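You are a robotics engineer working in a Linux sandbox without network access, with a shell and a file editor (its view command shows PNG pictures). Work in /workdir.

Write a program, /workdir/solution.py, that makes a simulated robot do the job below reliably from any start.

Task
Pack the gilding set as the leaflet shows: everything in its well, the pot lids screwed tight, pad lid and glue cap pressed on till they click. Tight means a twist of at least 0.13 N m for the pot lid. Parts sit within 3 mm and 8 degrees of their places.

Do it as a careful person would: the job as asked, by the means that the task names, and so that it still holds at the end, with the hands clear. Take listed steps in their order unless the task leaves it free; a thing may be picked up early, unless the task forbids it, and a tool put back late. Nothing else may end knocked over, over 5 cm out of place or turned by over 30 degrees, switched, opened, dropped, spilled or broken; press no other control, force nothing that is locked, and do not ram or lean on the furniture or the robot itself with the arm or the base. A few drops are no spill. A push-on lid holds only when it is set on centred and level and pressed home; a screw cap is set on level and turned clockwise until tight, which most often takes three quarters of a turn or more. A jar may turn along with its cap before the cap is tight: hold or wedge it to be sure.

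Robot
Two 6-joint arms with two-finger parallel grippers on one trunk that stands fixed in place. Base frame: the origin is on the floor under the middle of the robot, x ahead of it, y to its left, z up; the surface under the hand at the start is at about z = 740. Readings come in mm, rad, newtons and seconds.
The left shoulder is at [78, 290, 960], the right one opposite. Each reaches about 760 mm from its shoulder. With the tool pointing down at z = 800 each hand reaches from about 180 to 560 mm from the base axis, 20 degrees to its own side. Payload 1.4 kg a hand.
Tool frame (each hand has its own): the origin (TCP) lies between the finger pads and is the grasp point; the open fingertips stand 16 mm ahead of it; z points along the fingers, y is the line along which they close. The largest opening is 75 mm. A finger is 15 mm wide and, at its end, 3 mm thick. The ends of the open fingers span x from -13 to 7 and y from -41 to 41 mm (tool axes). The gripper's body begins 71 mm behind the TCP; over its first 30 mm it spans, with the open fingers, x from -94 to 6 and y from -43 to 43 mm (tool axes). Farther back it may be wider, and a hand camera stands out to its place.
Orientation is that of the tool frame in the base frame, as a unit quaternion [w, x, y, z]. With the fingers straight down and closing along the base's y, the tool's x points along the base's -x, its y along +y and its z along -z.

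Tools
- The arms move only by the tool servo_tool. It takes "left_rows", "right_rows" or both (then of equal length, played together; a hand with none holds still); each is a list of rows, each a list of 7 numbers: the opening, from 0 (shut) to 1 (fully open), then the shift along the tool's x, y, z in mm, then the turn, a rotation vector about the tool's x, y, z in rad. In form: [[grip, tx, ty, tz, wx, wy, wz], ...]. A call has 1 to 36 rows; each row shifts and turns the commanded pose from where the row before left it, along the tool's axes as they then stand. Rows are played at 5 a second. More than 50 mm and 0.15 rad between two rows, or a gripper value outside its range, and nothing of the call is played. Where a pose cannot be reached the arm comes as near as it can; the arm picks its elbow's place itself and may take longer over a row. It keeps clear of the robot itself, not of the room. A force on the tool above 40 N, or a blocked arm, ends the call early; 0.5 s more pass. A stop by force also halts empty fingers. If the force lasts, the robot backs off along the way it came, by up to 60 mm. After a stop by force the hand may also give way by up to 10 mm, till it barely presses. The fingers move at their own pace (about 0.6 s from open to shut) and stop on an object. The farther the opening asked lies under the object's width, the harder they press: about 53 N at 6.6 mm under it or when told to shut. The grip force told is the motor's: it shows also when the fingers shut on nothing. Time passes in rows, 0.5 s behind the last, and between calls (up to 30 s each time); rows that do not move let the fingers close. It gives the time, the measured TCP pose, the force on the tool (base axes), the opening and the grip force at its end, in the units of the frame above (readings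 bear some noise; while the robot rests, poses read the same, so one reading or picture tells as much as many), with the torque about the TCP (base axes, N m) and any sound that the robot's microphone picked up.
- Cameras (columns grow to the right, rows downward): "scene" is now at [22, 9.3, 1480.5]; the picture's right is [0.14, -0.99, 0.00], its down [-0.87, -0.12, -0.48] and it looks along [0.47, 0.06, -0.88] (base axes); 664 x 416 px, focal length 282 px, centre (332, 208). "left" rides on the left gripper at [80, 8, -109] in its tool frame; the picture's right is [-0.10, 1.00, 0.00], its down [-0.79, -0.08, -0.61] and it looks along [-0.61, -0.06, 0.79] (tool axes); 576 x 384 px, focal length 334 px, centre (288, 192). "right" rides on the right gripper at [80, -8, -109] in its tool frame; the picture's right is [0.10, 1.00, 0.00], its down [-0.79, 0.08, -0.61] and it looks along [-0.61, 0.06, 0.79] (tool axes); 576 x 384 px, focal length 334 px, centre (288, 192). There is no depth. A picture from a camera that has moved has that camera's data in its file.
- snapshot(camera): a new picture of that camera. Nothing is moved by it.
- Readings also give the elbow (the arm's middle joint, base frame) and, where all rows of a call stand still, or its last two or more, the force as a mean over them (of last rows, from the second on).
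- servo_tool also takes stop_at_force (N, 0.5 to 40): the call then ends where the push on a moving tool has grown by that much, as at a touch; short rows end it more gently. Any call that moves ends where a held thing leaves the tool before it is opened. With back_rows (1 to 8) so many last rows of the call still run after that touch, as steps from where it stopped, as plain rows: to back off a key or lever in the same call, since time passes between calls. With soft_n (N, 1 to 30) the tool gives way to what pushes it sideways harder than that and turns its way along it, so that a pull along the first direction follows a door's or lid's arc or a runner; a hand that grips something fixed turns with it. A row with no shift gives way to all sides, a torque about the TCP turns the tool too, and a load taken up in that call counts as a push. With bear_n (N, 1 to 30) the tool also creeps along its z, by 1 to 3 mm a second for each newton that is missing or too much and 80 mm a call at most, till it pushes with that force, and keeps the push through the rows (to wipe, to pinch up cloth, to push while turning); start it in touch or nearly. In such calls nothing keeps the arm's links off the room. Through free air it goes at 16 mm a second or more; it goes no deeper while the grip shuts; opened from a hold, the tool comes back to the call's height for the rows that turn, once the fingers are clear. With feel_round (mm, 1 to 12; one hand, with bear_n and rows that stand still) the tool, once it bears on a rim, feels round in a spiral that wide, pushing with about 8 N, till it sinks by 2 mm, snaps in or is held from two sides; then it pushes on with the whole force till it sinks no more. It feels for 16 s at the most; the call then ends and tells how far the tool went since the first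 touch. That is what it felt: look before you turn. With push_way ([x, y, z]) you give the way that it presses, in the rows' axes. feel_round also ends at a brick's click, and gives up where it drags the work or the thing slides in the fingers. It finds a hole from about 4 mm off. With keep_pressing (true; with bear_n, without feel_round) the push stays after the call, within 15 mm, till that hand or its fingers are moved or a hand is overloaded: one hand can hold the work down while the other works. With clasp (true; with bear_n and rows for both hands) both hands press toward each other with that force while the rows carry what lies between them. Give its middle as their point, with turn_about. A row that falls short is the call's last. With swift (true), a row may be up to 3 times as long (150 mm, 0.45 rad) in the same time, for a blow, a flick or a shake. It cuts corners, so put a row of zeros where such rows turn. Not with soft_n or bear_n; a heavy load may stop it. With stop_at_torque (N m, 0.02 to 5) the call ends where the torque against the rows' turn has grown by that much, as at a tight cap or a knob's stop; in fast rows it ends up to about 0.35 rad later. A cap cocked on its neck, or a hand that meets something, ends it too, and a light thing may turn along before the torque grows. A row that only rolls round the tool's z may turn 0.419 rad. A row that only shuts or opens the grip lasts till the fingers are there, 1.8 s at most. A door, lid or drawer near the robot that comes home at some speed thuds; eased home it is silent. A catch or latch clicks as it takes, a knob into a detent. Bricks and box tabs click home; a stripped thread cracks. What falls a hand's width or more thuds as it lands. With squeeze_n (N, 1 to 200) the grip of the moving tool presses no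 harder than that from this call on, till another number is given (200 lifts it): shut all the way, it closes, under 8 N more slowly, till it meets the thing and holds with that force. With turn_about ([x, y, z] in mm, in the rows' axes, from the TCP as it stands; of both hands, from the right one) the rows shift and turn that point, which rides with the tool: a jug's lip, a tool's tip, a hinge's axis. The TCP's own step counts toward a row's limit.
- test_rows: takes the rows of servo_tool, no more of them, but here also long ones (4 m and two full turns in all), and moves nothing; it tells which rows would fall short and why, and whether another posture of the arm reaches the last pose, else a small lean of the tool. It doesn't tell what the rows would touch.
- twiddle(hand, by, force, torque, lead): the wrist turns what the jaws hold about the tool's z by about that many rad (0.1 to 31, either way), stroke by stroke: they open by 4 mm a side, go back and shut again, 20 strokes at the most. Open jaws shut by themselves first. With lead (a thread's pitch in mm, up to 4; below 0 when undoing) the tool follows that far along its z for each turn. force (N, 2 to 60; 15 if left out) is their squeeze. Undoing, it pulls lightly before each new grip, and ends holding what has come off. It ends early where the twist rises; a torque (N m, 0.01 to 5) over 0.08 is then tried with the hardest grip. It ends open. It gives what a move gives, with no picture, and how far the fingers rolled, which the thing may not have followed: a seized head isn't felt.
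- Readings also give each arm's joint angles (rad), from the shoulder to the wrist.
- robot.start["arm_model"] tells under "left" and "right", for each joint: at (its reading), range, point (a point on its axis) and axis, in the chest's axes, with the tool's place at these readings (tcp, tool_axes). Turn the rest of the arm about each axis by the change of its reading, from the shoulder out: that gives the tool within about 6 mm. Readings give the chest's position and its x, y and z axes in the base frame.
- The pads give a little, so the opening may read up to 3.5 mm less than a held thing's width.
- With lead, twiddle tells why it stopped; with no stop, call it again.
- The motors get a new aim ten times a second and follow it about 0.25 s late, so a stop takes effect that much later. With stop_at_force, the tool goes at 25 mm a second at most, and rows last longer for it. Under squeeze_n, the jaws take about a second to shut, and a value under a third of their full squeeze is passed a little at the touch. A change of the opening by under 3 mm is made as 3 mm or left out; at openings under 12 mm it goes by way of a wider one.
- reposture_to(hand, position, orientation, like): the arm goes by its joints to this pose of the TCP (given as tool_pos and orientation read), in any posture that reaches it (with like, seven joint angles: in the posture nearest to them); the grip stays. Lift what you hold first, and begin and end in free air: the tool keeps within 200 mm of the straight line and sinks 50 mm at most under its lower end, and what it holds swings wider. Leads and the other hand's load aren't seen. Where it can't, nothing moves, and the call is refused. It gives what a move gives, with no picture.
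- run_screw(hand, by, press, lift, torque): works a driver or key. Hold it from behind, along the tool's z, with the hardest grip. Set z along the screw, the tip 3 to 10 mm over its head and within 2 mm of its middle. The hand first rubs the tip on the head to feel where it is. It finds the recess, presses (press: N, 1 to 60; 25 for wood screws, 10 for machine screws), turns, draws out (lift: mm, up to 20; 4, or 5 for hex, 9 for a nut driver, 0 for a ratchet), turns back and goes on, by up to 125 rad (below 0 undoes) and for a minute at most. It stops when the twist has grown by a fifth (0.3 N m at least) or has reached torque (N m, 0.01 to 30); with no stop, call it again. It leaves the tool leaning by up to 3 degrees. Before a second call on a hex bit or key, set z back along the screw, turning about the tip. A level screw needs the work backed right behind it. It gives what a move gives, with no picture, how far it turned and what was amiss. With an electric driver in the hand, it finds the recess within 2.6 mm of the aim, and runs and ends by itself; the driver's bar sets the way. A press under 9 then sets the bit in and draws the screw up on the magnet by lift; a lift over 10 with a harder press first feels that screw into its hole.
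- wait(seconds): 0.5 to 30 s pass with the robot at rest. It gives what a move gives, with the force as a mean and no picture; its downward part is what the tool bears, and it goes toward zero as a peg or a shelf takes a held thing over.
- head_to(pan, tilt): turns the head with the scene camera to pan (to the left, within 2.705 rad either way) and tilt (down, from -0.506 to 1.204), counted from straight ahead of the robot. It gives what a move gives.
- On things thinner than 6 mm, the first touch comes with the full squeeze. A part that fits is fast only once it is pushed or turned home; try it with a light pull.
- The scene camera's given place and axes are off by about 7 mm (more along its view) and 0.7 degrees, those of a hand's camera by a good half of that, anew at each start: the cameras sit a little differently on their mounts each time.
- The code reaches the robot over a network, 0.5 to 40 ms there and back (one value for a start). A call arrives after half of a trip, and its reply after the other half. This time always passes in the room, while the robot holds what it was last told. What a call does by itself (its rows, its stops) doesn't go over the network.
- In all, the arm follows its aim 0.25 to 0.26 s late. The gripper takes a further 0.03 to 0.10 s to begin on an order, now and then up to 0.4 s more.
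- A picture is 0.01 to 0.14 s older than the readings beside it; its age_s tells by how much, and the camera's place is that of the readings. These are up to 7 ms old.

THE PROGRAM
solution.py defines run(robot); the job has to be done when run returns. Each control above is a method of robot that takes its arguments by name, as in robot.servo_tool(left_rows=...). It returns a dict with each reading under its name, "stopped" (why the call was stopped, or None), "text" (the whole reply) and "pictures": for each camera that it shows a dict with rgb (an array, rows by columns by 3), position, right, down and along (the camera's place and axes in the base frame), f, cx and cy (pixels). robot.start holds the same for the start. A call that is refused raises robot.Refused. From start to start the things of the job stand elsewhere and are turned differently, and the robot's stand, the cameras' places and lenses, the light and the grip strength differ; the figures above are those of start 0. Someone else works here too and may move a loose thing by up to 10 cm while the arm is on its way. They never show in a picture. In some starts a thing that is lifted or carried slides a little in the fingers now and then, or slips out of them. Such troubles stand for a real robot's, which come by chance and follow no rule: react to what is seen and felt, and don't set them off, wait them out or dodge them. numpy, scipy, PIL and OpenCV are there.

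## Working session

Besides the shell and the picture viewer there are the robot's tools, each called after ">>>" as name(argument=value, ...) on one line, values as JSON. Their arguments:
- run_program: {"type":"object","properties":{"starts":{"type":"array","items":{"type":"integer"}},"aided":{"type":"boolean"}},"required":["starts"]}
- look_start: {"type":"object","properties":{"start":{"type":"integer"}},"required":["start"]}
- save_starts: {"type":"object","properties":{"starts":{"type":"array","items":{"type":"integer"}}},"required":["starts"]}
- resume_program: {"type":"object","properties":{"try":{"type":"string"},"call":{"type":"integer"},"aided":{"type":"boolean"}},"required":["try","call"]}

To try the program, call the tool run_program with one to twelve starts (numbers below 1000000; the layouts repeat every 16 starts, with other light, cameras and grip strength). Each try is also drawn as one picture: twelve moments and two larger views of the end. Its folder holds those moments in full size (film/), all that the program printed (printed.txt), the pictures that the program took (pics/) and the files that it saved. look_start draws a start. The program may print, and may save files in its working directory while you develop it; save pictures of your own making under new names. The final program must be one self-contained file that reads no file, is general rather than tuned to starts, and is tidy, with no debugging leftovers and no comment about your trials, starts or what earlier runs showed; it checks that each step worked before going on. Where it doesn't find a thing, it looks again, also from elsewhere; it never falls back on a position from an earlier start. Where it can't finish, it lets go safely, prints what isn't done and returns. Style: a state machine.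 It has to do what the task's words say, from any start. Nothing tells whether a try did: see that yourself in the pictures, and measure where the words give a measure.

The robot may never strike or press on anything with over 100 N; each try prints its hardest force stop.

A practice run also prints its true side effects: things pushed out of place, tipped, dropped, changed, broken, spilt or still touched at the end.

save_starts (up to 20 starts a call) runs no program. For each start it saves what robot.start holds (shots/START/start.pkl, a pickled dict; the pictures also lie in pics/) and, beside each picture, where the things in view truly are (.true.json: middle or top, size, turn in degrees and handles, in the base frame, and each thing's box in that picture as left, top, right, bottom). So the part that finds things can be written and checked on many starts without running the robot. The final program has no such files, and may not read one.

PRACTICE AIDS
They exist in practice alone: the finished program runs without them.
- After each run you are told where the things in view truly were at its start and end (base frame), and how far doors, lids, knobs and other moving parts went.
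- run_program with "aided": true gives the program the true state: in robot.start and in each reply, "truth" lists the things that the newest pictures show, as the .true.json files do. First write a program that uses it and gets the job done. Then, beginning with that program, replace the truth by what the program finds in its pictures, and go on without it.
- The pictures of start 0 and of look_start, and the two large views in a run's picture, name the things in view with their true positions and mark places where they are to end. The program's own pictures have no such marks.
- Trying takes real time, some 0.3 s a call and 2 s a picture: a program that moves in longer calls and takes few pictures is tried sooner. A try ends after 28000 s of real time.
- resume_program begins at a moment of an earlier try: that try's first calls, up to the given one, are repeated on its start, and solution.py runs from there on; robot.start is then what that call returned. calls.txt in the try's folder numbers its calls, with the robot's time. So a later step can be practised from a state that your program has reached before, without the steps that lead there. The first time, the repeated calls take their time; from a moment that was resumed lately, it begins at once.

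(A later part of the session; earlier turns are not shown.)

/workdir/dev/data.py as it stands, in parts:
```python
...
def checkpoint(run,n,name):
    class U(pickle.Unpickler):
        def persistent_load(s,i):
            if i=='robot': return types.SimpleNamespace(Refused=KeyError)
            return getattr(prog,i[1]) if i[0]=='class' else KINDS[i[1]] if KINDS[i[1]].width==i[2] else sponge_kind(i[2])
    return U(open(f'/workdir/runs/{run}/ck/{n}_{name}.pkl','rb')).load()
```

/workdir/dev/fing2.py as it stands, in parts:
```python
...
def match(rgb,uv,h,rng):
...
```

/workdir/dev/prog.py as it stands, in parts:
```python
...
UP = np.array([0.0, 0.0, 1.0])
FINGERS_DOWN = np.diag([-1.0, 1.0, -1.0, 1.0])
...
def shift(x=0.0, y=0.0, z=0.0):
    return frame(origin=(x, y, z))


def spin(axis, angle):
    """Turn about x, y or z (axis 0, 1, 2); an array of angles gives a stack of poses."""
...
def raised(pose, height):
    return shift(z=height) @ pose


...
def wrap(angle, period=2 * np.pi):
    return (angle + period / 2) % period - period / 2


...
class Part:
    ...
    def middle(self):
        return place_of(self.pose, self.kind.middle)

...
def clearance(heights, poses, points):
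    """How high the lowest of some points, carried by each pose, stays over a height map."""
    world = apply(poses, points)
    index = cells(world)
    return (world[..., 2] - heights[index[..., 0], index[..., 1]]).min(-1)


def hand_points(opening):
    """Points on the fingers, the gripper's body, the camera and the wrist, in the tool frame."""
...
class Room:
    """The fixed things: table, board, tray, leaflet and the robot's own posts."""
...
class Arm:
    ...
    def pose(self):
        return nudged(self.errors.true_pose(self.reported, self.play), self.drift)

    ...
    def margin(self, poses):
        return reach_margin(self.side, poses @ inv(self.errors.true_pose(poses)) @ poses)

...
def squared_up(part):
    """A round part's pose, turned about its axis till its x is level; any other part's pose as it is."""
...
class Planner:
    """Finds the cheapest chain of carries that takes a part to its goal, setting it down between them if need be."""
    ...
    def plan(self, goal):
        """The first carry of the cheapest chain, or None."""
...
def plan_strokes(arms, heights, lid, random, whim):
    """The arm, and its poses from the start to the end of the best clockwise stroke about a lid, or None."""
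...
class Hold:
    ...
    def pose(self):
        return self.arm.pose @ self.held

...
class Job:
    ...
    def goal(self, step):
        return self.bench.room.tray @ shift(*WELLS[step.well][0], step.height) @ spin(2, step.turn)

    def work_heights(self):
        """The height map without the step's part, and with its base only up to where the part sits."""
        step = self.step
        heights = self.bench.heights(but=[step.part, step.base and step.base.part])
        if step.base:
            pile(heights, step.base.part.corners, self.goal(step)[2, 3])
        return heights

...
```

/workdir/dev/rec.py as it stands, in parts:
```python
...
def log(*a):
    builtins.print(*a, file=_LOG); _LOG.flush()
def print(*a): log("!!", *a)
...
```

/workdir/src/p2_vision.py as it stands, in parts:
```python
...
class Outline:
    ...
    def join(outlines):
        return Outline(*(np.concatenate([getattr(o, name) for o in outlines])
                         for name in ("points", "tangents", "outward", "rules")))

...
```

```bash
cd /workdir; for r in runs/028_start*; do echo "== $r"; grep "!!\|MISSING\|STOP\|adopted" $r/log.txt | grep -v "Not done" | sed 's/adopted.*missing/miss/' | cut -c1-200; grep "have" $r/log.txt | awk '$(NF-1)>5 || substr($NF,2)<0.8' | tr -s ' ' | tr '\n' ';'; echo; grep "again" $r/log.txt | sed 's/drift \[[^]]*\]//' | cut -c1-130; done
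```

```text
== runs/028_start52
   miss []
   miss []
   miss []
  [110 281.2] servo_tool {} STOP: None | left hand out of reach, approached as far as the arm can: row 18 (row 18: the arm would meet the robot's body; short by 13.0 mm and 0.0 rad)
MISSING [] 300.6
 have cap [ 519.4 -150.1 764. ] 81 r0.96; have lid [306. 481.6 751.7] 22 r0.92; have green pot [201.9 163.4 755.5] 90 r0.77;
   again green pot v96  r0.70 moved 4 est-true [-1.2 -2.3 -2.3] tilt 89/90 yaw -90/164
   again green pot v98  r0.80 moved 3 est-true [-1.4  0.  -0. ] tilt 89/90 yaw -94/164
   again cap v101  r0.88 moved 6 
   again green pot v113  r0.70 moved 3 est-true [-1.1 -2.  -2.2] tilt 90/90 yaw -90/164
   again green pot v115  r0.75 moved 3 est-true [-0.3  1.4 -2.5] tilt 90/90 yaw -94/164
   again green pot v117  r0.71 moved 1 est-true [-0.4  0.6 -2.6] tilt 91/90 yaw -95/164
   again lid v119  r0.93 moved 3 est-true [ 0.1  1.2 -0.3] tilt 22/20 yaw 97/-39
== runs/028_start53
   miss []
   miss []
   miss []
MISSING [] 259.2
 have magenta pot [338.6 453.7 758.7] 22 r1.11; have lid [336.4 173.8 749.9] 28 r1.07; have cap [430.9 -76.5 759.1] 90 r0.97; have lid [345.1 90.3 753.1] 32 r0.89;
   again cap v93  r1.02 moved 0 
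   again lid v101  r0.99 moved 3 est-true [-1.  -1.3 -1.9] tilt 32/32 yaw -178/-49
   again lid v103  None est-true [-0.4 -0.6 -2.2] tilt 29/20 yaw 174/2
   again lid v105  r0.99 moved 1 est-true [-1.1  0.1 -2.1] tilt 28/20 yaw 170/2
   again magenta pot v107  r0.91 moved 6 est-true [-0.9 -1.9 -3.3] tilt 22/22 yaw -139/41
== runs/028_start55
   miss []
   miss []
   miss []
MISSING [] 241.9
 have magenta pot [462.1 487.2 759. ] 21 r1.11; have lid [337.6 83.4 750.6] 23 r1.08; have cap [679.5 -37.8 748. ] 90 r0.85;
   again cap v93  r0.85 moved 1 
   again lid v100  r0.92 moved 3 est-true [-1.3 -2.3 -1.4] tilt 23/23 yaw 171/129
   again magenta pot v102  r1.09 moved 1 est-true [-0.2  1.  -1. ] tilt 21/20 yaw 100/-80
== runs/028_start57
   miss []
   miss []
   miss []
MISSING [] 227.1
 have blue pot [301.5 486.9 759.1] 24 r1.02; have cap [ 375.4 -303. 748.1] 90 r0.98;
   again cap v95  r0.84 moved 0 est-true [-0.5 -1.1  0.1] tilt 90/90 yaw 50/-40
   again blue pot v103  r1.08 moved 2 est-true [-0.2  1.1 -0.9] tilt 24/22 yaw 100/100
== runs/028_start58
   miss []
   miss []
   miss []
MISSING [] 237.2
 have cap [ 556.8 -312. 748. ] 90 r0.96; have lid [635.4 479.5 752.1] 26 r0.93; have dropper [ 700. -170.3 751.6] 91 r0.92;
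   again cap v94  r0.99 moved 1 
   again dropper v100  r0.90 moved 2 est-true [ 1.9  0.8 -0.4] tilt 91/90 yaw 90/-90
   again lid v103 unplaced  r0.90 moved 4 est-true [ 3.4 -0.2 -0.9] tilt 26/26 yaw 89/-109
== runs/028_start59
   miss []
   miss []
   miss []
MISSING [] 241.6
 have cap [608.6 -18. 748.1] 90 r0.91; have lid [215.5 357.7 745. ] 1 r0.70;
   again lid v93  r0.93 moved 1 est-true [0.7 0.9 0. ] tilt 1/0 yaw 3/71
   again cap v96  r0.98 moved 0 
== runs/028_start60
   miss []
   miss []
   miss []
MISSING [] 264.3
 have pad [ 461.1 -380.1 757.2] 22 r0.98; have cap [ 406.7 -128.2 759. ] 90 r0.94;
   again pad v95  r0.61 moved 3 est-true [-2.1 -1.4 -1.1] tilt 24/22 yaw -79/-170
   again pad v97  r0.82 moved 3 est-true [-1.5 -0.   1.2] tilt 22/22 yaw -78/-170
   again cap v99  r1.04 moved 0 
== runs/028_start61
   miss []
   miss []
   miss []
MISSING [] 257.2
 have green pot [324.2 70.9 761.6] 18 r1.04; have blue pot [430.3 388. 758.7] 17 r1.01; have cap [ 440.6 -179. 759.1] 90 r0.96; have magenta pot [513.3 385.8 759.7] 22 r0.92;
   again cap v94  r0.92 moved 0 
   again green pot v101  r0.96 moved 2 est-true [-2.3 -0.1  0.6] tilt 18/18 yaw -148/120
   again magenta pot v104  r1.05 moved 3 est-true [ 1.   1.9 -0.3] tilt 22/20 yaw 94/95
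   again blue pot v106  r0.88 moved 5 est-true [-1.1  0.7 -1.3] tilt 17/16 yaw 125/-55
== runs/028_start62
   miss []
   miss []
   miss []
MISSING [] 279.8
 have magenta pot [571.4 94.1 762.2] 24 r1.11; have lid [240.1 199.1 749.3] 28 r1.02; have blue pot [252.3 383.1 761. ] 24 r0.97; have cap [ 326.4 -149.7 759.1] 90 r0.96;
   again cap v95  r1.04 moved 0 
   again magenta pot v102  r1.21 moved 1 est-true [0.7 0.7 0.2] tilt 24/23 yaw 27/28
   again lid v104  r0.81 moved 5 est-true [ 0.2 -3.1 -4.7] tilt 28/29 yaw 173/-111
   again blue pot v106  r1.03 moved 1 est-true [-0.4  0.8 -1. ] tilt 24/20 yaw 142/49
== runs/028_start63
   miss []
   miss []
   miss []
MISSING [] 284.1
 have lid [430.3 372.1 749.2] 27 r1.02; have pad [571.5 -99.3 760.3] 28 r0.99; have green pot [555.7 383.1 757.9] 22 r0.99; have cap [ 601.7 -276.2 748.1] 90 r0.92; have lid [251. 149.3 751.4] 30 r0.91;
   again cap v97  r1.04 moved 1 est-true [ 1.  -0.2  0.1] tilt 90/90 yaw 174/-98
   again pad v103  r0.99 moved 4 est-true [ 0.2 -1.4  1.3] tilt 28/27 yaw 68/67
   again lid v106  r0.77 moved 4 est-true [-0.2 -3.6 -5.9] tilt 27/29 yaw -177/76
   again lid v108  r0.84 moved 6 est-true [-0.4  1.8 -2.6] tilt 30/29 yaw -179/76
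   again lid v110  r0.97 moved 1 est-true [ 1.9  0.4 -2.8] tilt 27/22 yaw 105/-2
   again green pot v112  r1.11 moved 5 est-true [ 1.3  0.9 -2.1] tilt 22/22 yaw 155/155
```

```bash
cd /workdir; cat > /tmp/a.py <<'E'
import re,glob,numpy as np
np.set_printoptions(precision=1,suppress=True,linewidth=200)
for run in ('024_start16','024_start17','026_start19','026_start33'):
    cur=[]
    def flush():
        if cur and (max(np.linalg.norm(c[3][:3]) for c in cur)>1.8 or max(np.linalg.norm(c[4]) for c in cur)>2.8):
            print(run,cur[0][0]); 
            for c in cur: print('    ',c[1],c[2],'mv',c[3],'err',c[4],c[5])
        cur.clear()
    for l in open(f'/workdir/runs/{run}/log.txt'):
        if l.startswith('PICK'): flush()
        m=re.match(r'   watch (.*) v(\d+).*(s\d\.\d\d) n\d+ moved \[(.*?)\] est-true \[(.*?)\] (tilt \S+)',l)
        if m: cur.append((m[1],m[2],m[3],np.array(m[4].split(),float),np.array(m[5].split(),float),m[6]))
    flush()
E
python /tmp/a.py | cut -c1-120 | head -130
```

```text
024_start16 lid
     426 s0.81 mv [-1.8  0.2 -0.7  0.1 -0.6 -0.2] err [ 0.4 -1.3  0.1] tilt 1/1
     428 s0.79 mv [-0.1  0.   0.1  0.1 -0.  -0.1] err [-0.2 -0.6 -0.5] tilt 0/0
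     430 s0.76 mv [ 0.1  0.  -0.   0.1 -0.  -0.1] err [-0.3 -0.6 -0. ] tilt 1/1
     432 s0.75 mv [ 0.  -0.2 -0.   0.   0.  -0.1] err [-0.1 -0.4  0.2] tilt 0/0
     440 s0.77 mv [-0.2 -0.   0.4  0.   0.2 -0.1] err [ 0.6 -0.6  0.1] tilt 0/0
     441 s0.77 mv [ 0. -0.  0. -0. -0.  0.] err [ 0.6 -0.7  0.1] tilt 0/0
     443 s0.72 mv [ 0.1  0.  -0.1  0.  -0.  -0. ] err [ 0.4 -0.4  0.2] tilt 0/0
     445 s0.76 mv [ 0.   0.  -0.   0.   0.1 -0. ] err [-0.  -0.8  0.2] tilt 0/0
     453 s0.78 mv [-0.1  0.   0.2  0.   0.1 -0. ] err [ 0.5 -0.5 -0.4] tilt 1/1
     454 s0.76 mv [-0.  -0.  -0.   0.   0.1 -0.1] err [ 0.6 -0.5 -0.4] tilt 1/1
     456 s0.73 mv [ 0.2  0.  -0.3  0.  -0.1 -0. ] err [ 0.  -0.7 -0.1] tilt 0/0
     458 s0.70 mv [-0.  0. -0.  0.  0. -0.] err [ 0.8 -0.5 -0.3] tilt 1/1
     470 s0.73 mv [-0.  -0.   0.  -0.   0.3  0. ] err [ 0.5 -0.2  0.2] tilt 1/0
     474 s0.76 mv [ 0.2  0.1 -0.2 -0.  -0.   0. ] err [ 0.1 -0.6  0.5] tilt 2/2
     476 s0.75 mv [-0.1  0.   0.1 -0.   0.1  0. ] err [ 0.1 -0.6  0.6] tilt 0/1
024_start16 lid
     494 s0.54 mv [ 0.6  0.2 -1.9  0.  -0.  -0. ] err [-0.2 -1.9  0.4] tilt 1/1
     496 s0.69 mv [-0.2 -0.1  0.4  0.1  0.2 -0.1] err [-0.4 -0.7  0. ] tilt 1/1
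     498 s0.66 mv [ 0.   0.   0.   0.1 -0.  -0.1] err [ 0.4 -0.8  0.6] tilt 0/1
     500 s0.71 mv [-0.1  0.   0.1  0.  -0.  -0.1] err [ 0.2 -0.4  1. ] tilt 1/1
     510 s0.76 mv [ 0.2  0.  -0.2  0.  -0.1 -0. ] err [-0.2 -0.7  0.5] tilt 1/0
     511 s0.71 mv [-0.1  0.   0.1  0.  -0.  -0. ] err [-0.1 -0.7  0.5] tilt 1/0
     513 s0.73 mv [-0.  -0.   0.1 -0.   0.   0. ] err [ 0.4 -0.8  0.4] tilt 1/0
     515 s0.76 mv [ 0.1  0.  -0.1  0.  -0.  -0.1] err [-0.  -1.2 -0.1] tilt 0/0
     523 s0.75 mv [-0.1 -0.1  0.1  0.  -0.  -0. ] err [ 0.1 -1.   0.5] tilt 0/0
     524 s0.73 mv [-0.1  0.   0.1  0.   0.  -0. ] err [ 0.1 -0.9  0.5] tilt 0/0
     526 s0.75 mv [ 0.  0. -0.  0.  0. -0.] err [-0.2 -0.9  0.2] tilt 0/0
     528 s0.75 mv [ 0.1 -0.  -0.1  0.  -0.   0. ] err [ 0.3 -0.7  0.4] tilt 0/0
     539 s0.75 mv [ 0.1  0.  -0.2  0.   0.1 -0. ] err [ 0.2 -1.  -0.2] tilt 1/1
     543 s0.62 mv [ 0.1  0.1 -0.2 -0.   0.   0. ] err [-0.1 -0.9  0.2] tilt 0/0
     545 s0.59 mv [-0.1  0.   0.1 -0.1  0.3  0.1] err [ 0.1 -1.2  0.4] tilt 0/0
024_start16 lid
     849 s0.72 mv [ 0.4 -0.1 -1.8  0.   0.1 -0. ] err [-0.2 -1.1 -0.3] tilt 0/0
     851 s0.64 mv [-0.  -0.1  0.   0.  -0.  -0. ] err [ 0.  -0.9 -0.3] tilt 1/1
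     853 s0.68 mv [ 0.  -0.1 -0.1  0.   0.  -0. ] err [ 0.6 -0.4  0.2] tilt 0/0
     855 s0.66 mv [ 0.   0.  -0.1  0.   0.  -0. ] err [-0.1 -0.9 -0. ] tilt 0/0
     863 s0.66 mv [-0.1 -0.   0.1 -0.   1.3  0. ] err [ 0.6 -0.5  0.6] tilt 1/0
     864 s0.67 mv [ 0. -0. -0. -0.  0.  0.] err [ 0.6 -0.4  0.6] tilt 1/0
     866 s0.61 mv [ 0.1 -0.  -0.1 -0.   0.   0. ] err [ 0.3 -0.7  0.7] tilt 0/0
     868 s0.62 mv [ 0.  0. -0.  0.  0. -0.] err [ 0.1 -0.2  0.8] tilt 0/1
     876 s0.64 mv [-0.2 -0.   0.2 -0.   0.8  0. ] err [ 0.4 -0.5 -0.3] tilt 2/1
     877 s0.63 mv [ 0.1  0.  -0.1  0.   0.  -0. ] err [ 0.5 -0.5 -0.3] tilt 2/1
     879 s0.64 mv [ 0.  0. -0. -0.  0.  0.] err [ 0.6 -1.1  0.7] tilt 1/1
     881 s0.68 mv [-0. -0.  0.  0.  0. -0.] err [ 0.8 -1.  -0.2] tilt 0/0
     893 s0.67 mv [-0.1  0.   0.2  0.   1.1  0. ] err [ 0.6 -1.2 -0.2] tilt 1/1
     897 s0.70 mv [ 0.2  0.1 -0.2  0.  -0.1  0. ] err [ 0.7 -1.1  0.1] tilt 1/1
     899 s0.64 mv [ 0.1  0.3 -0.3 -0.1 -0.   0.1] err [ 0.3 -0.9  0. ] tilt 0/0
024_start16 lid
     920 s0.69 mv [-1.8 -0.3 -1.  -0.1 -0.2  0.1] err [ 0.1 -1.1  0.1] tilt 0/0
     922 s0.72 mv [ 0.   0.3 -0.   0.   0.1 -0. ] err [ 0.3 -0.6 -0.4] tilt 1/1
     924 s0.73 mv [ 0.2  0.1 -0.3  0.   0.1 -0. ] err [-0.2 -0.5  0.4] tilt 0/0
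     926 s0.60 mv [ 0.2 -0.  -0.2 -0.   0.2  0. ] err [ 0.  -0.7 -0.2] tilt 0/0
024_start16 lid
     964 s0.69 mv [-1.3  0.2 -1.6 -0.  -0.4  0. ] err [ 0.6 -0.4 -0.8] tilt 15/14
     966 s0.73 mv [ 0.2 -0.1 -0.2 -0.  -0.1  0. ] err [-0.9 -0.3  0.3] tilt 1/1
     968 s0.73 mv [ 0.2  0.1 -0.2 -0.   0.1  0.1] err [-1.4 -0.4  0.6] tilt 1/1
     970 s0.75 mv [ 0.1  0.  -0.1 -0.   0.3  0. ] err [-1.4 -1.   0.1] tilt 0/1
     982 s0.75 mv [ 0.   0.  -0.1 -0.  -0.   0.1] err [-1.4 -1.1  0.2] tilt 1/2
     983 s0.74 mv [ 0.   0.  -0.1 -0.   0.1  0. ] err [-1.1 -1.6  0.1] tilt 1/2
     985 s0.80 mv [ 0.1  0.  -0.1 -0.   0.1  0. ] err [-2.4 -0.9  0.3] tilt 1/1
     987 s0.75 mv [ 0.   0.  -0.   0.   0.2 -0. ] err [-2.2 -1.5  1. ] tilt 0/0
     997 s0.77 mv [ 0.3 -0.1 -0.5 -0.  -0.2  0.1] err [-3.1 -0.7  0.8] tilt 1/1
     998 s0.76 mv [-0.1 -0.1  0.1 -0.  -0.   0. ] err [-3.3 -0.6  1. ] tilt 1/1
     1000 s0.76 mv [-0.  0.  0. -0. -0.  0.] err [-3.9 -0.4  1.3] tilt 1/1
     1002 s0.80 mv [-0.1  0.1  0.2 -0.  -0.1  0. ] err [-3.5 -0.2  1.4] tilt 1/1
     1014 s0.76 mv [ 0.1 -0.  -0.2 -0.   0.4  0. ] err [-3.6  0.3  2.2] tilt 0/1
     1018 s0.68 mv [-0.  -0.1  0.   0.   0.1 -0. ] err [-1.  -1.1  0.8] tilt 15/14
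     1020 s0.69 mv [-0.1 -0.2  0.1  0.1  0.  -0.1] err [-0.1 -1.2  0.6] tilt 16/15
024_start16 lid
     1048 s0.50 mv [-0.1  0.1 -0.1 -0.1 -0.5  0.2] err [-0.2  0.7 -1.1] tilt 28/28
     1050 s0.61 mv [ 0.6 -0.  -0.7 -0.   0.1  0.1] err [ 1.3 -1.  -0.2] tilt 1/1
     1052 s0.62 mv [ 0.2  0.1 -0.3 -0.   0.2  0.1] err [-1.1 -0.7 -0.6] tilt 1/1
     1054 s0.67 mv [ 0.5  0.1 -0.7  0.   0.1 -0. ] err [-1.6 -1.1 -0.3] tilt 0/1
     1065 s0.69 mv [ 0.5 -0.  -0.9 -0.   0.4  0.1] err [-3.  -0.3  0.1] tilt 1/1
     1066 s0.72 mv [-0. -0.  0.  0. -0. -0.] err [-2.9 -0.3  0.1] tilt 1/1
     1068 s0.67 mv [ 0.1  0.  -0.1 -0.   0.   0. ] err [-3.1 -0.3  0.2] tilt 1/1
     1070 s0.69 mv [ 0. -0.  0.  0.  0. -0.] err [-3.1 -0.9  1.1] tilt 0/0
     1078 s0.66 mv [ 0.3 -0.  -0.5 -0.   0.1  0.1] err [-0.5 -2.3 -1.4] tilt 1/1
     1079 s0.65 mv [ 0.  -0.   0.  -0.  -0.1  0.1] err [-0.2 -2.7 -1.7] tilt 0/1
     1081 s0.67 mv [-0.1  0.   0.1  0.  -0.  -0.1] err [ 0.3 -3.3 -1.4] tilt 0/1
     1083 s0.65 mv [ 0.  -0.   0.  -0.  -0.1  0. ] err [ 1.3 -3.8 -1.7] tilt 0/0
     1094 s0.68 mv [-0.5  0.   0.5 -0.   0.6 -0. ] err [ 1.5 -3.4 -1.9] tilt 1/1
     1098 s0.56 mv [-0.   0.2  0.   0.  -0.1 -0. ] err [ 0.1 -1.8  0.9] tilt 29/29
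     1100 s0.63 mv [-0.3 -0.1  0.4  0.  -0.1 -0. ] err [-0.5 -1.3  0.8] tilt 29/29
024_start16 lid
     1118 s0.56 mv [ 0.   0.3  0.4 -0.   0.3  0. ] err [-0.7  0.5 -1.4] tilt 28/28
     1120 s0.43 mv [ 0.2 -0.  -0.4 -0.  -0.   0. ] err [-0.   0.2 -0.2] tilt 1/1
     1122 s0.55 mv [ 0.2  0.  -0.3  0.  -0.  -0. ] err [-0.3 -0.3 -0.4] tilt 0/0
     1124 s0.63 mv [ 0.3  0.1 -0.4  0.   0.  -0. ] err [-0.4 -0.5 -0.4] tilt 1/1
     1133 s0.50 mv [ 0.4 -0.  -0.9 -0.   0.4  0.1] err [-0.7 -0.8  0.8] tilt 1/1
     1134 s0.47 mv [ 0.1  0.  -0.2 -0.   0.   0.1] err [-0.8 -1.   0.9] tilt 1/1
     1136 s0.54 mv [ 0.2  0.  -0.3  0.  -0.   0. ] err [-0.9 -1.9  0.8] tilt 1/0
     1138 s0.55 mv [ 0.  -0.  -0.1 -0.  -0.   0.1] err [-1.1 -1.6  0.9] tilt 0/0
     1146 s0.49 mv [ 0.1 -0.  -0.1 -0.  -0.2  0.1] err [-0.5 -1.4  0.6] tilt 0/0
     1147 s0.44 mv [ 0.   0.  -0.1 -0.  -0.   0. ] err [-0.5 -1.5  0.7] tilt 1/0
     1149 s0.50 mv [ 0.  -0.  -0.  -0.   0.1  0. ] err [-1.3 -2.3  0.4] tilt 1/0
     1151 s0.55 mv [ 0.1  0.1 -0.1  0.  -0.1 -0. ] err [-0.6 -1.6  0.7] tilt 0/1
     1162 s0.50 mv [ 0.  -0.  -0.2 -0.   0.   0. ] err [-1.2 -2.3  1.1] tilt 1/0
     1166 s0.53 mv [-0.2  0.1  0.6 -0.   0.4  0. ] err [-0.7 -2.1  1. ] tilt 28/28
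     1168 s0.52 mv [-0.2 -0.   0.3 -0.   0.1  0. ] err [-1.2 -1.2  0.4] tilt 29/28
024_start16 lid
     1683 s0.57 mv [-2.  -0.1 -1.1 -0.   0.1  0. ] err [ 0.4  0.3 -0.7] tilt 21/21
     1685 s0.77 mv [-0.   0.2  0.2 -0.1  0.2  0.1] err [ 0.2  0.  -0.4] tilt 0/1
     1687 s0.76 mv [-0.1 -0.1  0.2 -0.1  0.   0.1] err [ 0.5 -0.  -0.8] tilt 0/1
     1689 s0.73 mv [-0.1  0.   0.1 -0.1 -0.1  0.1] err [ 1.1  0.2 -0.6] tilt 0/1
024_start16 sponge
     1968 s1.00 mv [ 0.3 -0.  -2.   0.   1.4 -0. ] err [-1.   0.3  2.2] tilt 1/1
     1971 s1.00 mv [ 0.2 -0.  -0.3  0.   0.2 -0. ] err [-0.5 -2.7  1. ] tilt 1/1
     1973 s1.00 mv [ 0.2 -0.  -0.3 -0.   0.2  0. ] err [-0.9 -3.1  1.3] tilt 0/1
024_start16 sponge
     2048 s1.00 mv [ 0.5  0.1 -0.7 -0.2  0.4 -0.3] err [-0.9  0.3  0.9] tilt 1/1
     2050 s0.95 mv [ 0.2  0.1 -0.2 -0.2 -0.  -0.2] err [-1.8 -0.1  2.1] tilt 1/2
     2052 s0.52 mv [-0.3  0.2  0.2  0.   0.   0.2] err [-1.4 -0.1  2.9] tilt 8/8
     2054 s0.21 mv [-0.1  0.2  0.1 -0.   0.   0.1] err [-1.   0.   2.6] tilt 9/9
024_start16 pad lid
     2076 s1.01 mv [ 0.6  0.  -0.6  0.1 -0.  -0.2] err [-1.  -4.5  0.4] tilt 1/0
     2078 s1.02 mv [-0.   0.   0.1  0.   0.  -0.1] err [-0.6 -0.6  0.6] tilt 1/1
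     2080 s1.02 mv [-0.1  0.   0.1  0.  -0.   0. ] err [-0.8 -0.7 -0. ] tilt 1/0
     2082 s1.02 mv [ 0.1  0.  -0.2  0.  -0.   0. ] err [-0.4 -1.2  0. ] tilt 0/0
024_start16 star
     2109 s0.80 mv [ 0.8  0.3 -1.7 -0.3 -1.5  0.3] err [ 0.1 -1.5  1.7] tilt 1/0
     2112 s0.94 mv [ 0.3 -0.   0.  -0.1  0.6 -0. ] err [-0.9 -0.5 -0.5] tilt 1/2
     2114 s0.91 mv [-0.7  0.2  0.7 -0.1 -0.3  0.2] err [ 0.3 -0.1 -1.5] tilt 0/1
024_start16 star
     2133 s0.77 mv [-0.4  0.  -1.  -0.1 -0.7  0.1] err [-1.  -0.9 -0.4] tilt 1/1
     2135 s0.93 mv [ 0.5  0.1  2.6 -0.2 -3.5 -0. ] err [-1.5 -0.7  2. ] tilt 5/2
     2137 s0.91 mv [ 0.3 -0.  -0.4  0.1  0.2  0. ] err [-1.1  0.3  1.6] tilt 9/11
     2139 s0.95 mv [ 0.6  0.  -0.4  0.1  0.6  0. ] err [-1.5 -0.1  2.3] tilt 9/11
024_start16 heart
```

```bash
cd /workdir/dev; cat > plans.py <<'E'
from data import *
import sys,os,time
CK={int(r.split('start')[1])%16:(os.path.basename(r),0,'final') for r in sorted(glob.glob('/workdir/runs/0*_start*')) if os.path.exists(r+'/ck/0_final.pkl')}
def first(run):
    n=min(int(f.split('_')[0]) for f in os.listdir(f'/workdir/runs/{run}/ck') if 'choose' in f); return run,n,'choose'
for k,r in {0:'024_start16',1:'026_start33',3:'026_start19',6:'026_start22',8:'020_start8'}.items():
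    if k not in CK: CK[k]=first(r)
def simulate(L,only=None):
    job=checkpoint(*CK[L]); b=job.bench; b.room=Room(b.room.tray,b.room.leaflet); out=[]
    for step in job.steps:
        job.step=step; goal=job.goal(step)
        free=[p for p in b.parts if p.kind.name==step.name and all(o.part is not p for o in job.steps)]
        step.part=part=min(free,key=lambda p:norm(p.middle-goal[:3,3])); s=''; at=part.middle.round()
        for i in range(5 if only is None or step.name in only else 0):
            part.pose=squared_up(part); t0=time.time()
            t=Planner(b.arms,b.room,job.work_heights(),part,b.random,0).plan(goal)
            if t is None: s+=f'FAIL{at[:2]}'; break
            P=part.pose@t.grasp; s+=t.arm.hand[0]+f'{57.3*np.arccos(-P[2,2]):.0f}'
            if t.arm.margin(P)<1.5: s+='!'
            if time.time()-t0>6: s+=f'({time.time()-t0:.0f}s)'
            part.pose=t.target
            if t.final: break
        part.pose=goal
        if step.name=='lid' and only is None:
            p=plan_strokes(b.arms,job.work_heights(),goal,b.random,0); s+='/'+('NONE' if p is None else p[0].hand[0]+str(len(p[1])))
        if s: out.append(f'{step.name[:5]}:{s}')
    print(L,' '.join(out),flush=True)
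if __name__=='__main__':
    for L in map(int,sys.argv[1].split(',')) if sys.argv[1]!='all' else sorted(CK): simulate(L,sys.argv[2:] or None)
E
export OMP_NUM_THREADS=1 OPENBLAS_NUM_THREADS=1; (time ./py plans.py 0,1,3,4,5,6,7) > /tmp/p1.txt 2>&1 & ./py plans.py 9,10,11,12,13,14,15,8 > /tmp/p2.txt 2>&1; wait; cat /tmp/p1.txt /tmp/p2.txt | cut -c1-400
```

```text
Traceback (most recent call last):
  File "/workdir/dev/plans.py", line 7, in <module>
    if k not in CK: CK[k]=first(r)
                          ~~~~~^^^
  File "/workdir/dev/plans.py", line 5, in first
    n=min(int(f.split('_')[0]) for f in os.listdir(f'/workdir/runs/{run}/ck') if 'choose' in f); return run,n,'choose'
                                        ~~~~~~~~~~^^^^^^^^^^^^^^^^^^^^^^^^^^^
FileNotFoundError: [Errno 2] No such file or directory: '/workdir/runs/020_start8/ck'

real	0m1.331s
user	0m0.529s
sys	0m0.051s
Traceback (most recent call last):
  File "/workdir/dev/plans.py", line 7, in <module>
    if k not in CK: CK[k]=first(r)
                          ~~~~~^^^
  File "/workdir/dev/plans.py", line 5, in first
    n=min(int(f.split('_')[0]) for f in os.listdir(f'/workdir/runs/{run}/ck') if 'choose' in f); return run,n,'choose'
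                                        ~~~~~~~~~~^^^^^^^^^^^^^^^^^^^^^^^^^^^
FileNotFoundError: [Errno 2] No such file or directory: '/workdir/runs/020_start8/ck'
```

```bash
cd /workdir/dev; sed -i "s/,8:'020_start8'//" plans.py; export OMP_NUM_THREADS=1 OPENBLAS_NUM_THREADS=1; (time ./py plans.py 0,1,3,4,5,6,7) > /tmp/p1.txt 2>&1 & ./py plans.py 9,10,11,12,13,14,15 > /tmp/p2.txt 2>&1; wait; cat /tmp/p1.txt /tmp/p2.txt | cut -c1-400
```

```text
0 magen:l30 gold :l20 blue :l30 green:l20 lid:l0/l16 lid:l10/l16 lid:l30/l15 lid:l30/r16 pad:l19! spong:r20l0 spong:r0l0 pad l:r1l0 star:r1l10 heart:r20 brush:r1 dropp:r10 cap:r10l52
1 magen:l20 gold :l29 blue :l38 green:l0r10 lid:l10/l16 lid:l1/l15 lid:l30/r15 lid:l0r10/r16 pad:r20 spong:l30 spong:r30 pad l:r20 star:r20 heart:r10 brush:r29r45 dropp:r38l38 cap:FAIL[635. -54.]
3 magen:l22 gold :l20 blue :l30 green:r20 lid:l10/l16 lid:l20/l16 lid:l30/l15 lid:l27/r16 pad:l0 spong:r0l0 spong:r30 pad l:r30 star:r30 heart:r0r20 brush:r0 dropp:r38l38 cap:l52
4 magen:l1 gold :l0 blue :l10 green:l25l38 lid:l0/l16 lid:l0/l16 lid:l45/l16 lid:l2/l16 pad:l0 spong:r20l0 spong:l10 pad l:r0l0 star:r29 heart:r20 brush:r1 dropp:r19 cap:r44
5 magen:l15 gold :l20 blue :l38 green:l38 lid:l8/l16 lid:l2/l15 lid:l29/l14 lid:l38/l11 pad:r52 spong:FAIL[660. -61.] spong:r0l0 pad l:r0l0 star:r0l10 heart:r20l20 brush:r20 dropp:l38 cap:r52
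6 magen:l20 gold :l0 blue :l15 green:l20 lid:l18/l16 lid:l0/l16 lid:l0/l16 lid:l20/l16 pad:r38 spong:l30 spong:r0l10 pad l:r38 star:r30 heart:r0l0 brush:r1 dropp:l20 cap:r0r52
7 magen:l2 gold :l20 blue :l38 green:l38 lid:l30/l16 lid:l20/l16 lid:l7/l14 lid:l30/l11 pad:l0 spong:r0l0 spong:r0l0 pad l:r10l0 star:r1l10 heart:r38 brush:r9 dropp:r45 cap:FAIL[679. -38.]

real	0m26.988s
user	0m23.234s
sys	0m2.651s
9 magen:l0 gold :l0 blue :l5 green:l30 lid:l0/l16 lid:l0/l16 lid:l10/l16 lid:l30/l14 pad:l0 spong:l52 spong:r1l10 pad l:r1l0 star:r38 heart:r30 brush:r1 dropp:r45 cap:r45
10 magen:l17 gold :l30 blue :l30 green:l45 lid:l20/l14 lid:l45/l14 lid:l30/l12 lid:l37/r12 pad:r20l0 spong:l10 spong:r1l10 pad l:r0l0 star:r2l10 heart:r1l20 brush:r8 dropp:r37r38 cap:r52
11 magen:l1 gold :l0 blue :l9 green:l20 lid:l1/l16 lid:l0/l16 lid:l10/l16 lid:l10/r16 pad:r30 spong:l0 spong:l30 pad l:r30 star:r30 heart:r20 brush:r1 dropp:l30 cap:FAIL[609. -18.]
12 magen:l30 gold :l38 blue :l45 green:r29 lid:l45/l13 lid:l38/l10 lid:l45/r12 lid:l52/r15 pad:r10 spong:r52 spong:r38 pad l:r30 star:r30 heart:r20 brush:r1 dropp:l44 cap:r52
13 magen:l9 gold :l38 blue :l39 green:r25 lid:l38/l15 lid:l30/l12 lid:l38/r12 lid:l0r30/r14 pad:l30 spong:r0l10 spong:r0l10 pad l:r30 star:r19 heart:r21 brush:r11 dropp:r20 cap:r45
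14 magen:l45 gold :l10 blue :l41! green:r1 lid:l0/l16 lid:l0/l16 lid:l8!/r16 lid:l30/r16 pad:r10 spong:r30 spong:r1l10 pad l:r10 star:r1 heart:r11 brush:r1 dropp:l19 cap:l45
15 magen:l30 gold :l20 blue :r20 green:l23 lid:l0/l16 lid:r7/l16 lid:l30/r16 lid:l13/r16 pad:r36 spong:l10 spong:r20 pad l:r10 star:r0 heart:r10 brush:r1 dropp:r0 cap:r10r52
```

```bash
cd /workdir/dev; cat > /tmp/a.py <<'E'
from plans import *
for L in (1,7,11):
  for full in (0,1):
    job=checkpoint(*CK[L]); b=job.bench; b.room=Room(b.room.tray,b.room.leaflet)
    for step in job.steps:
        goal=job.goal(step); free=[p for p in b.parts if p.kind.name==step.name and all(o.part is not p for o in job.steps)]
        step.part=part=min(free,key=lambda p:norm(p.middle-goal[:3,3]))
        if full and step.name!='cap': part.pose=goal
    job.step=step; part.pose=squared_up(part); H=job.work_heights(); arm=b.arms[1]; m=part.middle; ax=part.pose[:3,2]
    az0=np.arctan2(ax[1],ax[0]); az0=wrap(az0,np.pi)
    print(L,'full',full,m.round(),'axis az',(57.3*az0).round(),'closed end',ax,'leaflet',b.room.leaflet[:2,3].round())
    for d in (-15,0,15,25,35,45,60):
        pitch,bank,al,dz=[a.ravel() for a in np.meshgrid(np.radians(np.arange(0,66,3)),np.radians([-15,-8,0,8,15]),[-5,0,5],[0,1.5])]
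        P=spin(2,az0+np.radians(d))@spin(0,bank)@spin(1,-pitch)@FINGERS_DOWN@shift(z=-13)
        P[:,:3,3]+=m+al[:,None]*ax*np.sign(ax[0])+dz[:,None]*UP
        cl=clearance(H,P,hand_points(31)); mg=np.minimum(arm.margin(P),arm.margin(raised(P,60))); mg0=arm.margin(P)
        ok=(cl>.5)&(mg>1)
        print('   d',d,ok.sum(),'pitch',(57.3*pitch[ok]).min().round() if ok.any() else '',(57.3*pitch[ok]).max().round() if ok.any() else '','| reach from',(57.3*pitch[mg>1]).min().round() if (mg>1).any() else None,(57.3*pitch[mg0>.5]).min().round() if (mg0>.5).any() else None,'clear to',(57.3*pitch[cl>.5]).max().round() if (cl>.5).any() else None)
E
./py /tmp/a.py
```

```text
1 full 0 [635. -54. 748.] axis az 6.0 closed end [ 0.99  0.11 -0.  ] leaflet [710.  50.]
   d -15 42 pitch 30.0 45.0 | reach from 24.0 21.0 clear to 45.0
   d 0 54 pitch 30.0 45.0 | reach from 27.0 24.0 clear to 45.0
   d 15 40 pitch 30.0 45.0 | reach from 30.0 27.0 clear to 45.0
   d 25 39 pitch 30.0 45.0 | reach from 30.0 27.0 clear to 45.0
   d 35 23 pitch 30.0 45.0 | reach from 27.0 24.0 clear to 45.0
   d 45 22 pitch 30.0 51.0 | reach from 24.0 21.0 clear to 51.0
   d 60 11 pitch 33.0 51.0 | reach from 24.0 21.0 clear to 51.0
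1 full 1 [635. -54. 748.] axis az 6.0 closed end [ 0.99  0.11 -0.  ] leaflet [710.  50.]
   d -15 13 pitch 30.0 39.0 | reach from 24.0 21.0 clear to 39.0
   d 0 23 pitch 30.0 42.0 | reach from 27.0 24.0 clear to 42.0
   d 15 32 pitch 30.0 45.0 | reach from 30.0 27.0 clear to 45.0
   d 25 38 pitch 30.0 45.0 | reach from 30.0 27.0 clear to 45.0
   d 35 23 pitch 30.0 45.0 | reach from 27.0 24.0 clear to 45.0
   d 45 22 pitch 30.0 51.0 | reach from 24.0 21.0 clear to 51.0
   d 60 11 pitch 33.0 51.0 | reach from 24.0 21.0 clear to 51.0
7 full 0 [679. -38. 748.] axis az -9.0 closed end [ 0.99 -0.15  0.  ] leaflet [746. 110.]
   d -15 0 pitch   | reach from 42.0 39.0 clear to 45.0
   d 0 0 pitch   | reach from 39.0 36.0 clear to 45.0
   d 15 9 pitch 42.0 45.0 | reach from 39.0 36.0 clear to 45.0
   d 25 27 pitch 42.0 51.0 | reach from 42.0 39.0 clear to 51.0
   d 35 16 pitch 45.0 51.0 | reach from 42.0 39.0 clear to 51.0
   d 45 14 pitch 42.0 51.0 | reach from 42.0 39.0 clear to 51.0
   d 60 0 pitch   | reach from 39.0 36.0 clear to 42.0
7 full 1 [679. -38. 748.] axis az -9.0 closed end [ 0.99 -0.15  0.  ] leaflet [746. 110.]
   d -15 0 pitch   | reach from 42.0 39.0 clear to 42.0
   d 0 0 pitch   | reach from 39.0 36.0 clear to 33.0
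   d 15 0 pitch   | reach from 39.0 36.0 clear to 36.0
   d 25 27 pitch 42.0 51.0 | reach from 42.0 39.0 clear to 51.0
   d 35 16 pitch 45.0 51.0 | reach from 42.0 39.0 clear to 51.0
   d 45 14 pitch 42.0 51.0 | reach from 42.0 39.0 clear to 51.0
   d 60 3 pitch 48.0 51.0 | reach from 39.0 36.0 clear to 51.0
11 full 0 [609. -18. 748.] axis az -75.0 closed end [-0.26  0.96 -0.  ] leaflet [632.  83.]
   d -15 0 pitch   | reach from None None clear to 45.0
   d 0 0 pitch   | reach from None None clear to 48.0
   d 15 0 pitch   | reach from None None clear to 45.0
   d 25 0 pitch   | reach from None 27.0 clear to 45.0
   d 35 0 pitch   | reach from 30.0 21.0 clear to 45.0
   d 45 6 pitch 39.0 42.0 | reach from 27.0 21.0 clear to 45.0
   d 60 28 pitch 33.0 45.0 | reach from 27.0 24.0 clear to 45.0
11 full 1 [609. -18. 748.] axis az -75.0 closed end [-0.26  0.96 -0.  ] leaflet [632.  83.]
   d -15 0 pitch   | reach from None None clear to 45.0
   d 0 0 pitch   | reach from None None clear to 51.0
   d 15 0 pitch   | reach from None None clear to 45.0
   d 25 0 pitch   | reach from None 27.0 clear to 39.0
   d 35 0 pitch   | reach from 30.0 21.0 clear to 39.0
   d 45 1 pitch 39.0 39.0 | reach from 27.0 21.0 clear to 39.0
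   d 60 6 pitch 33.0 36.0 | reach from 27.0 24.0 clear to 39.0
```

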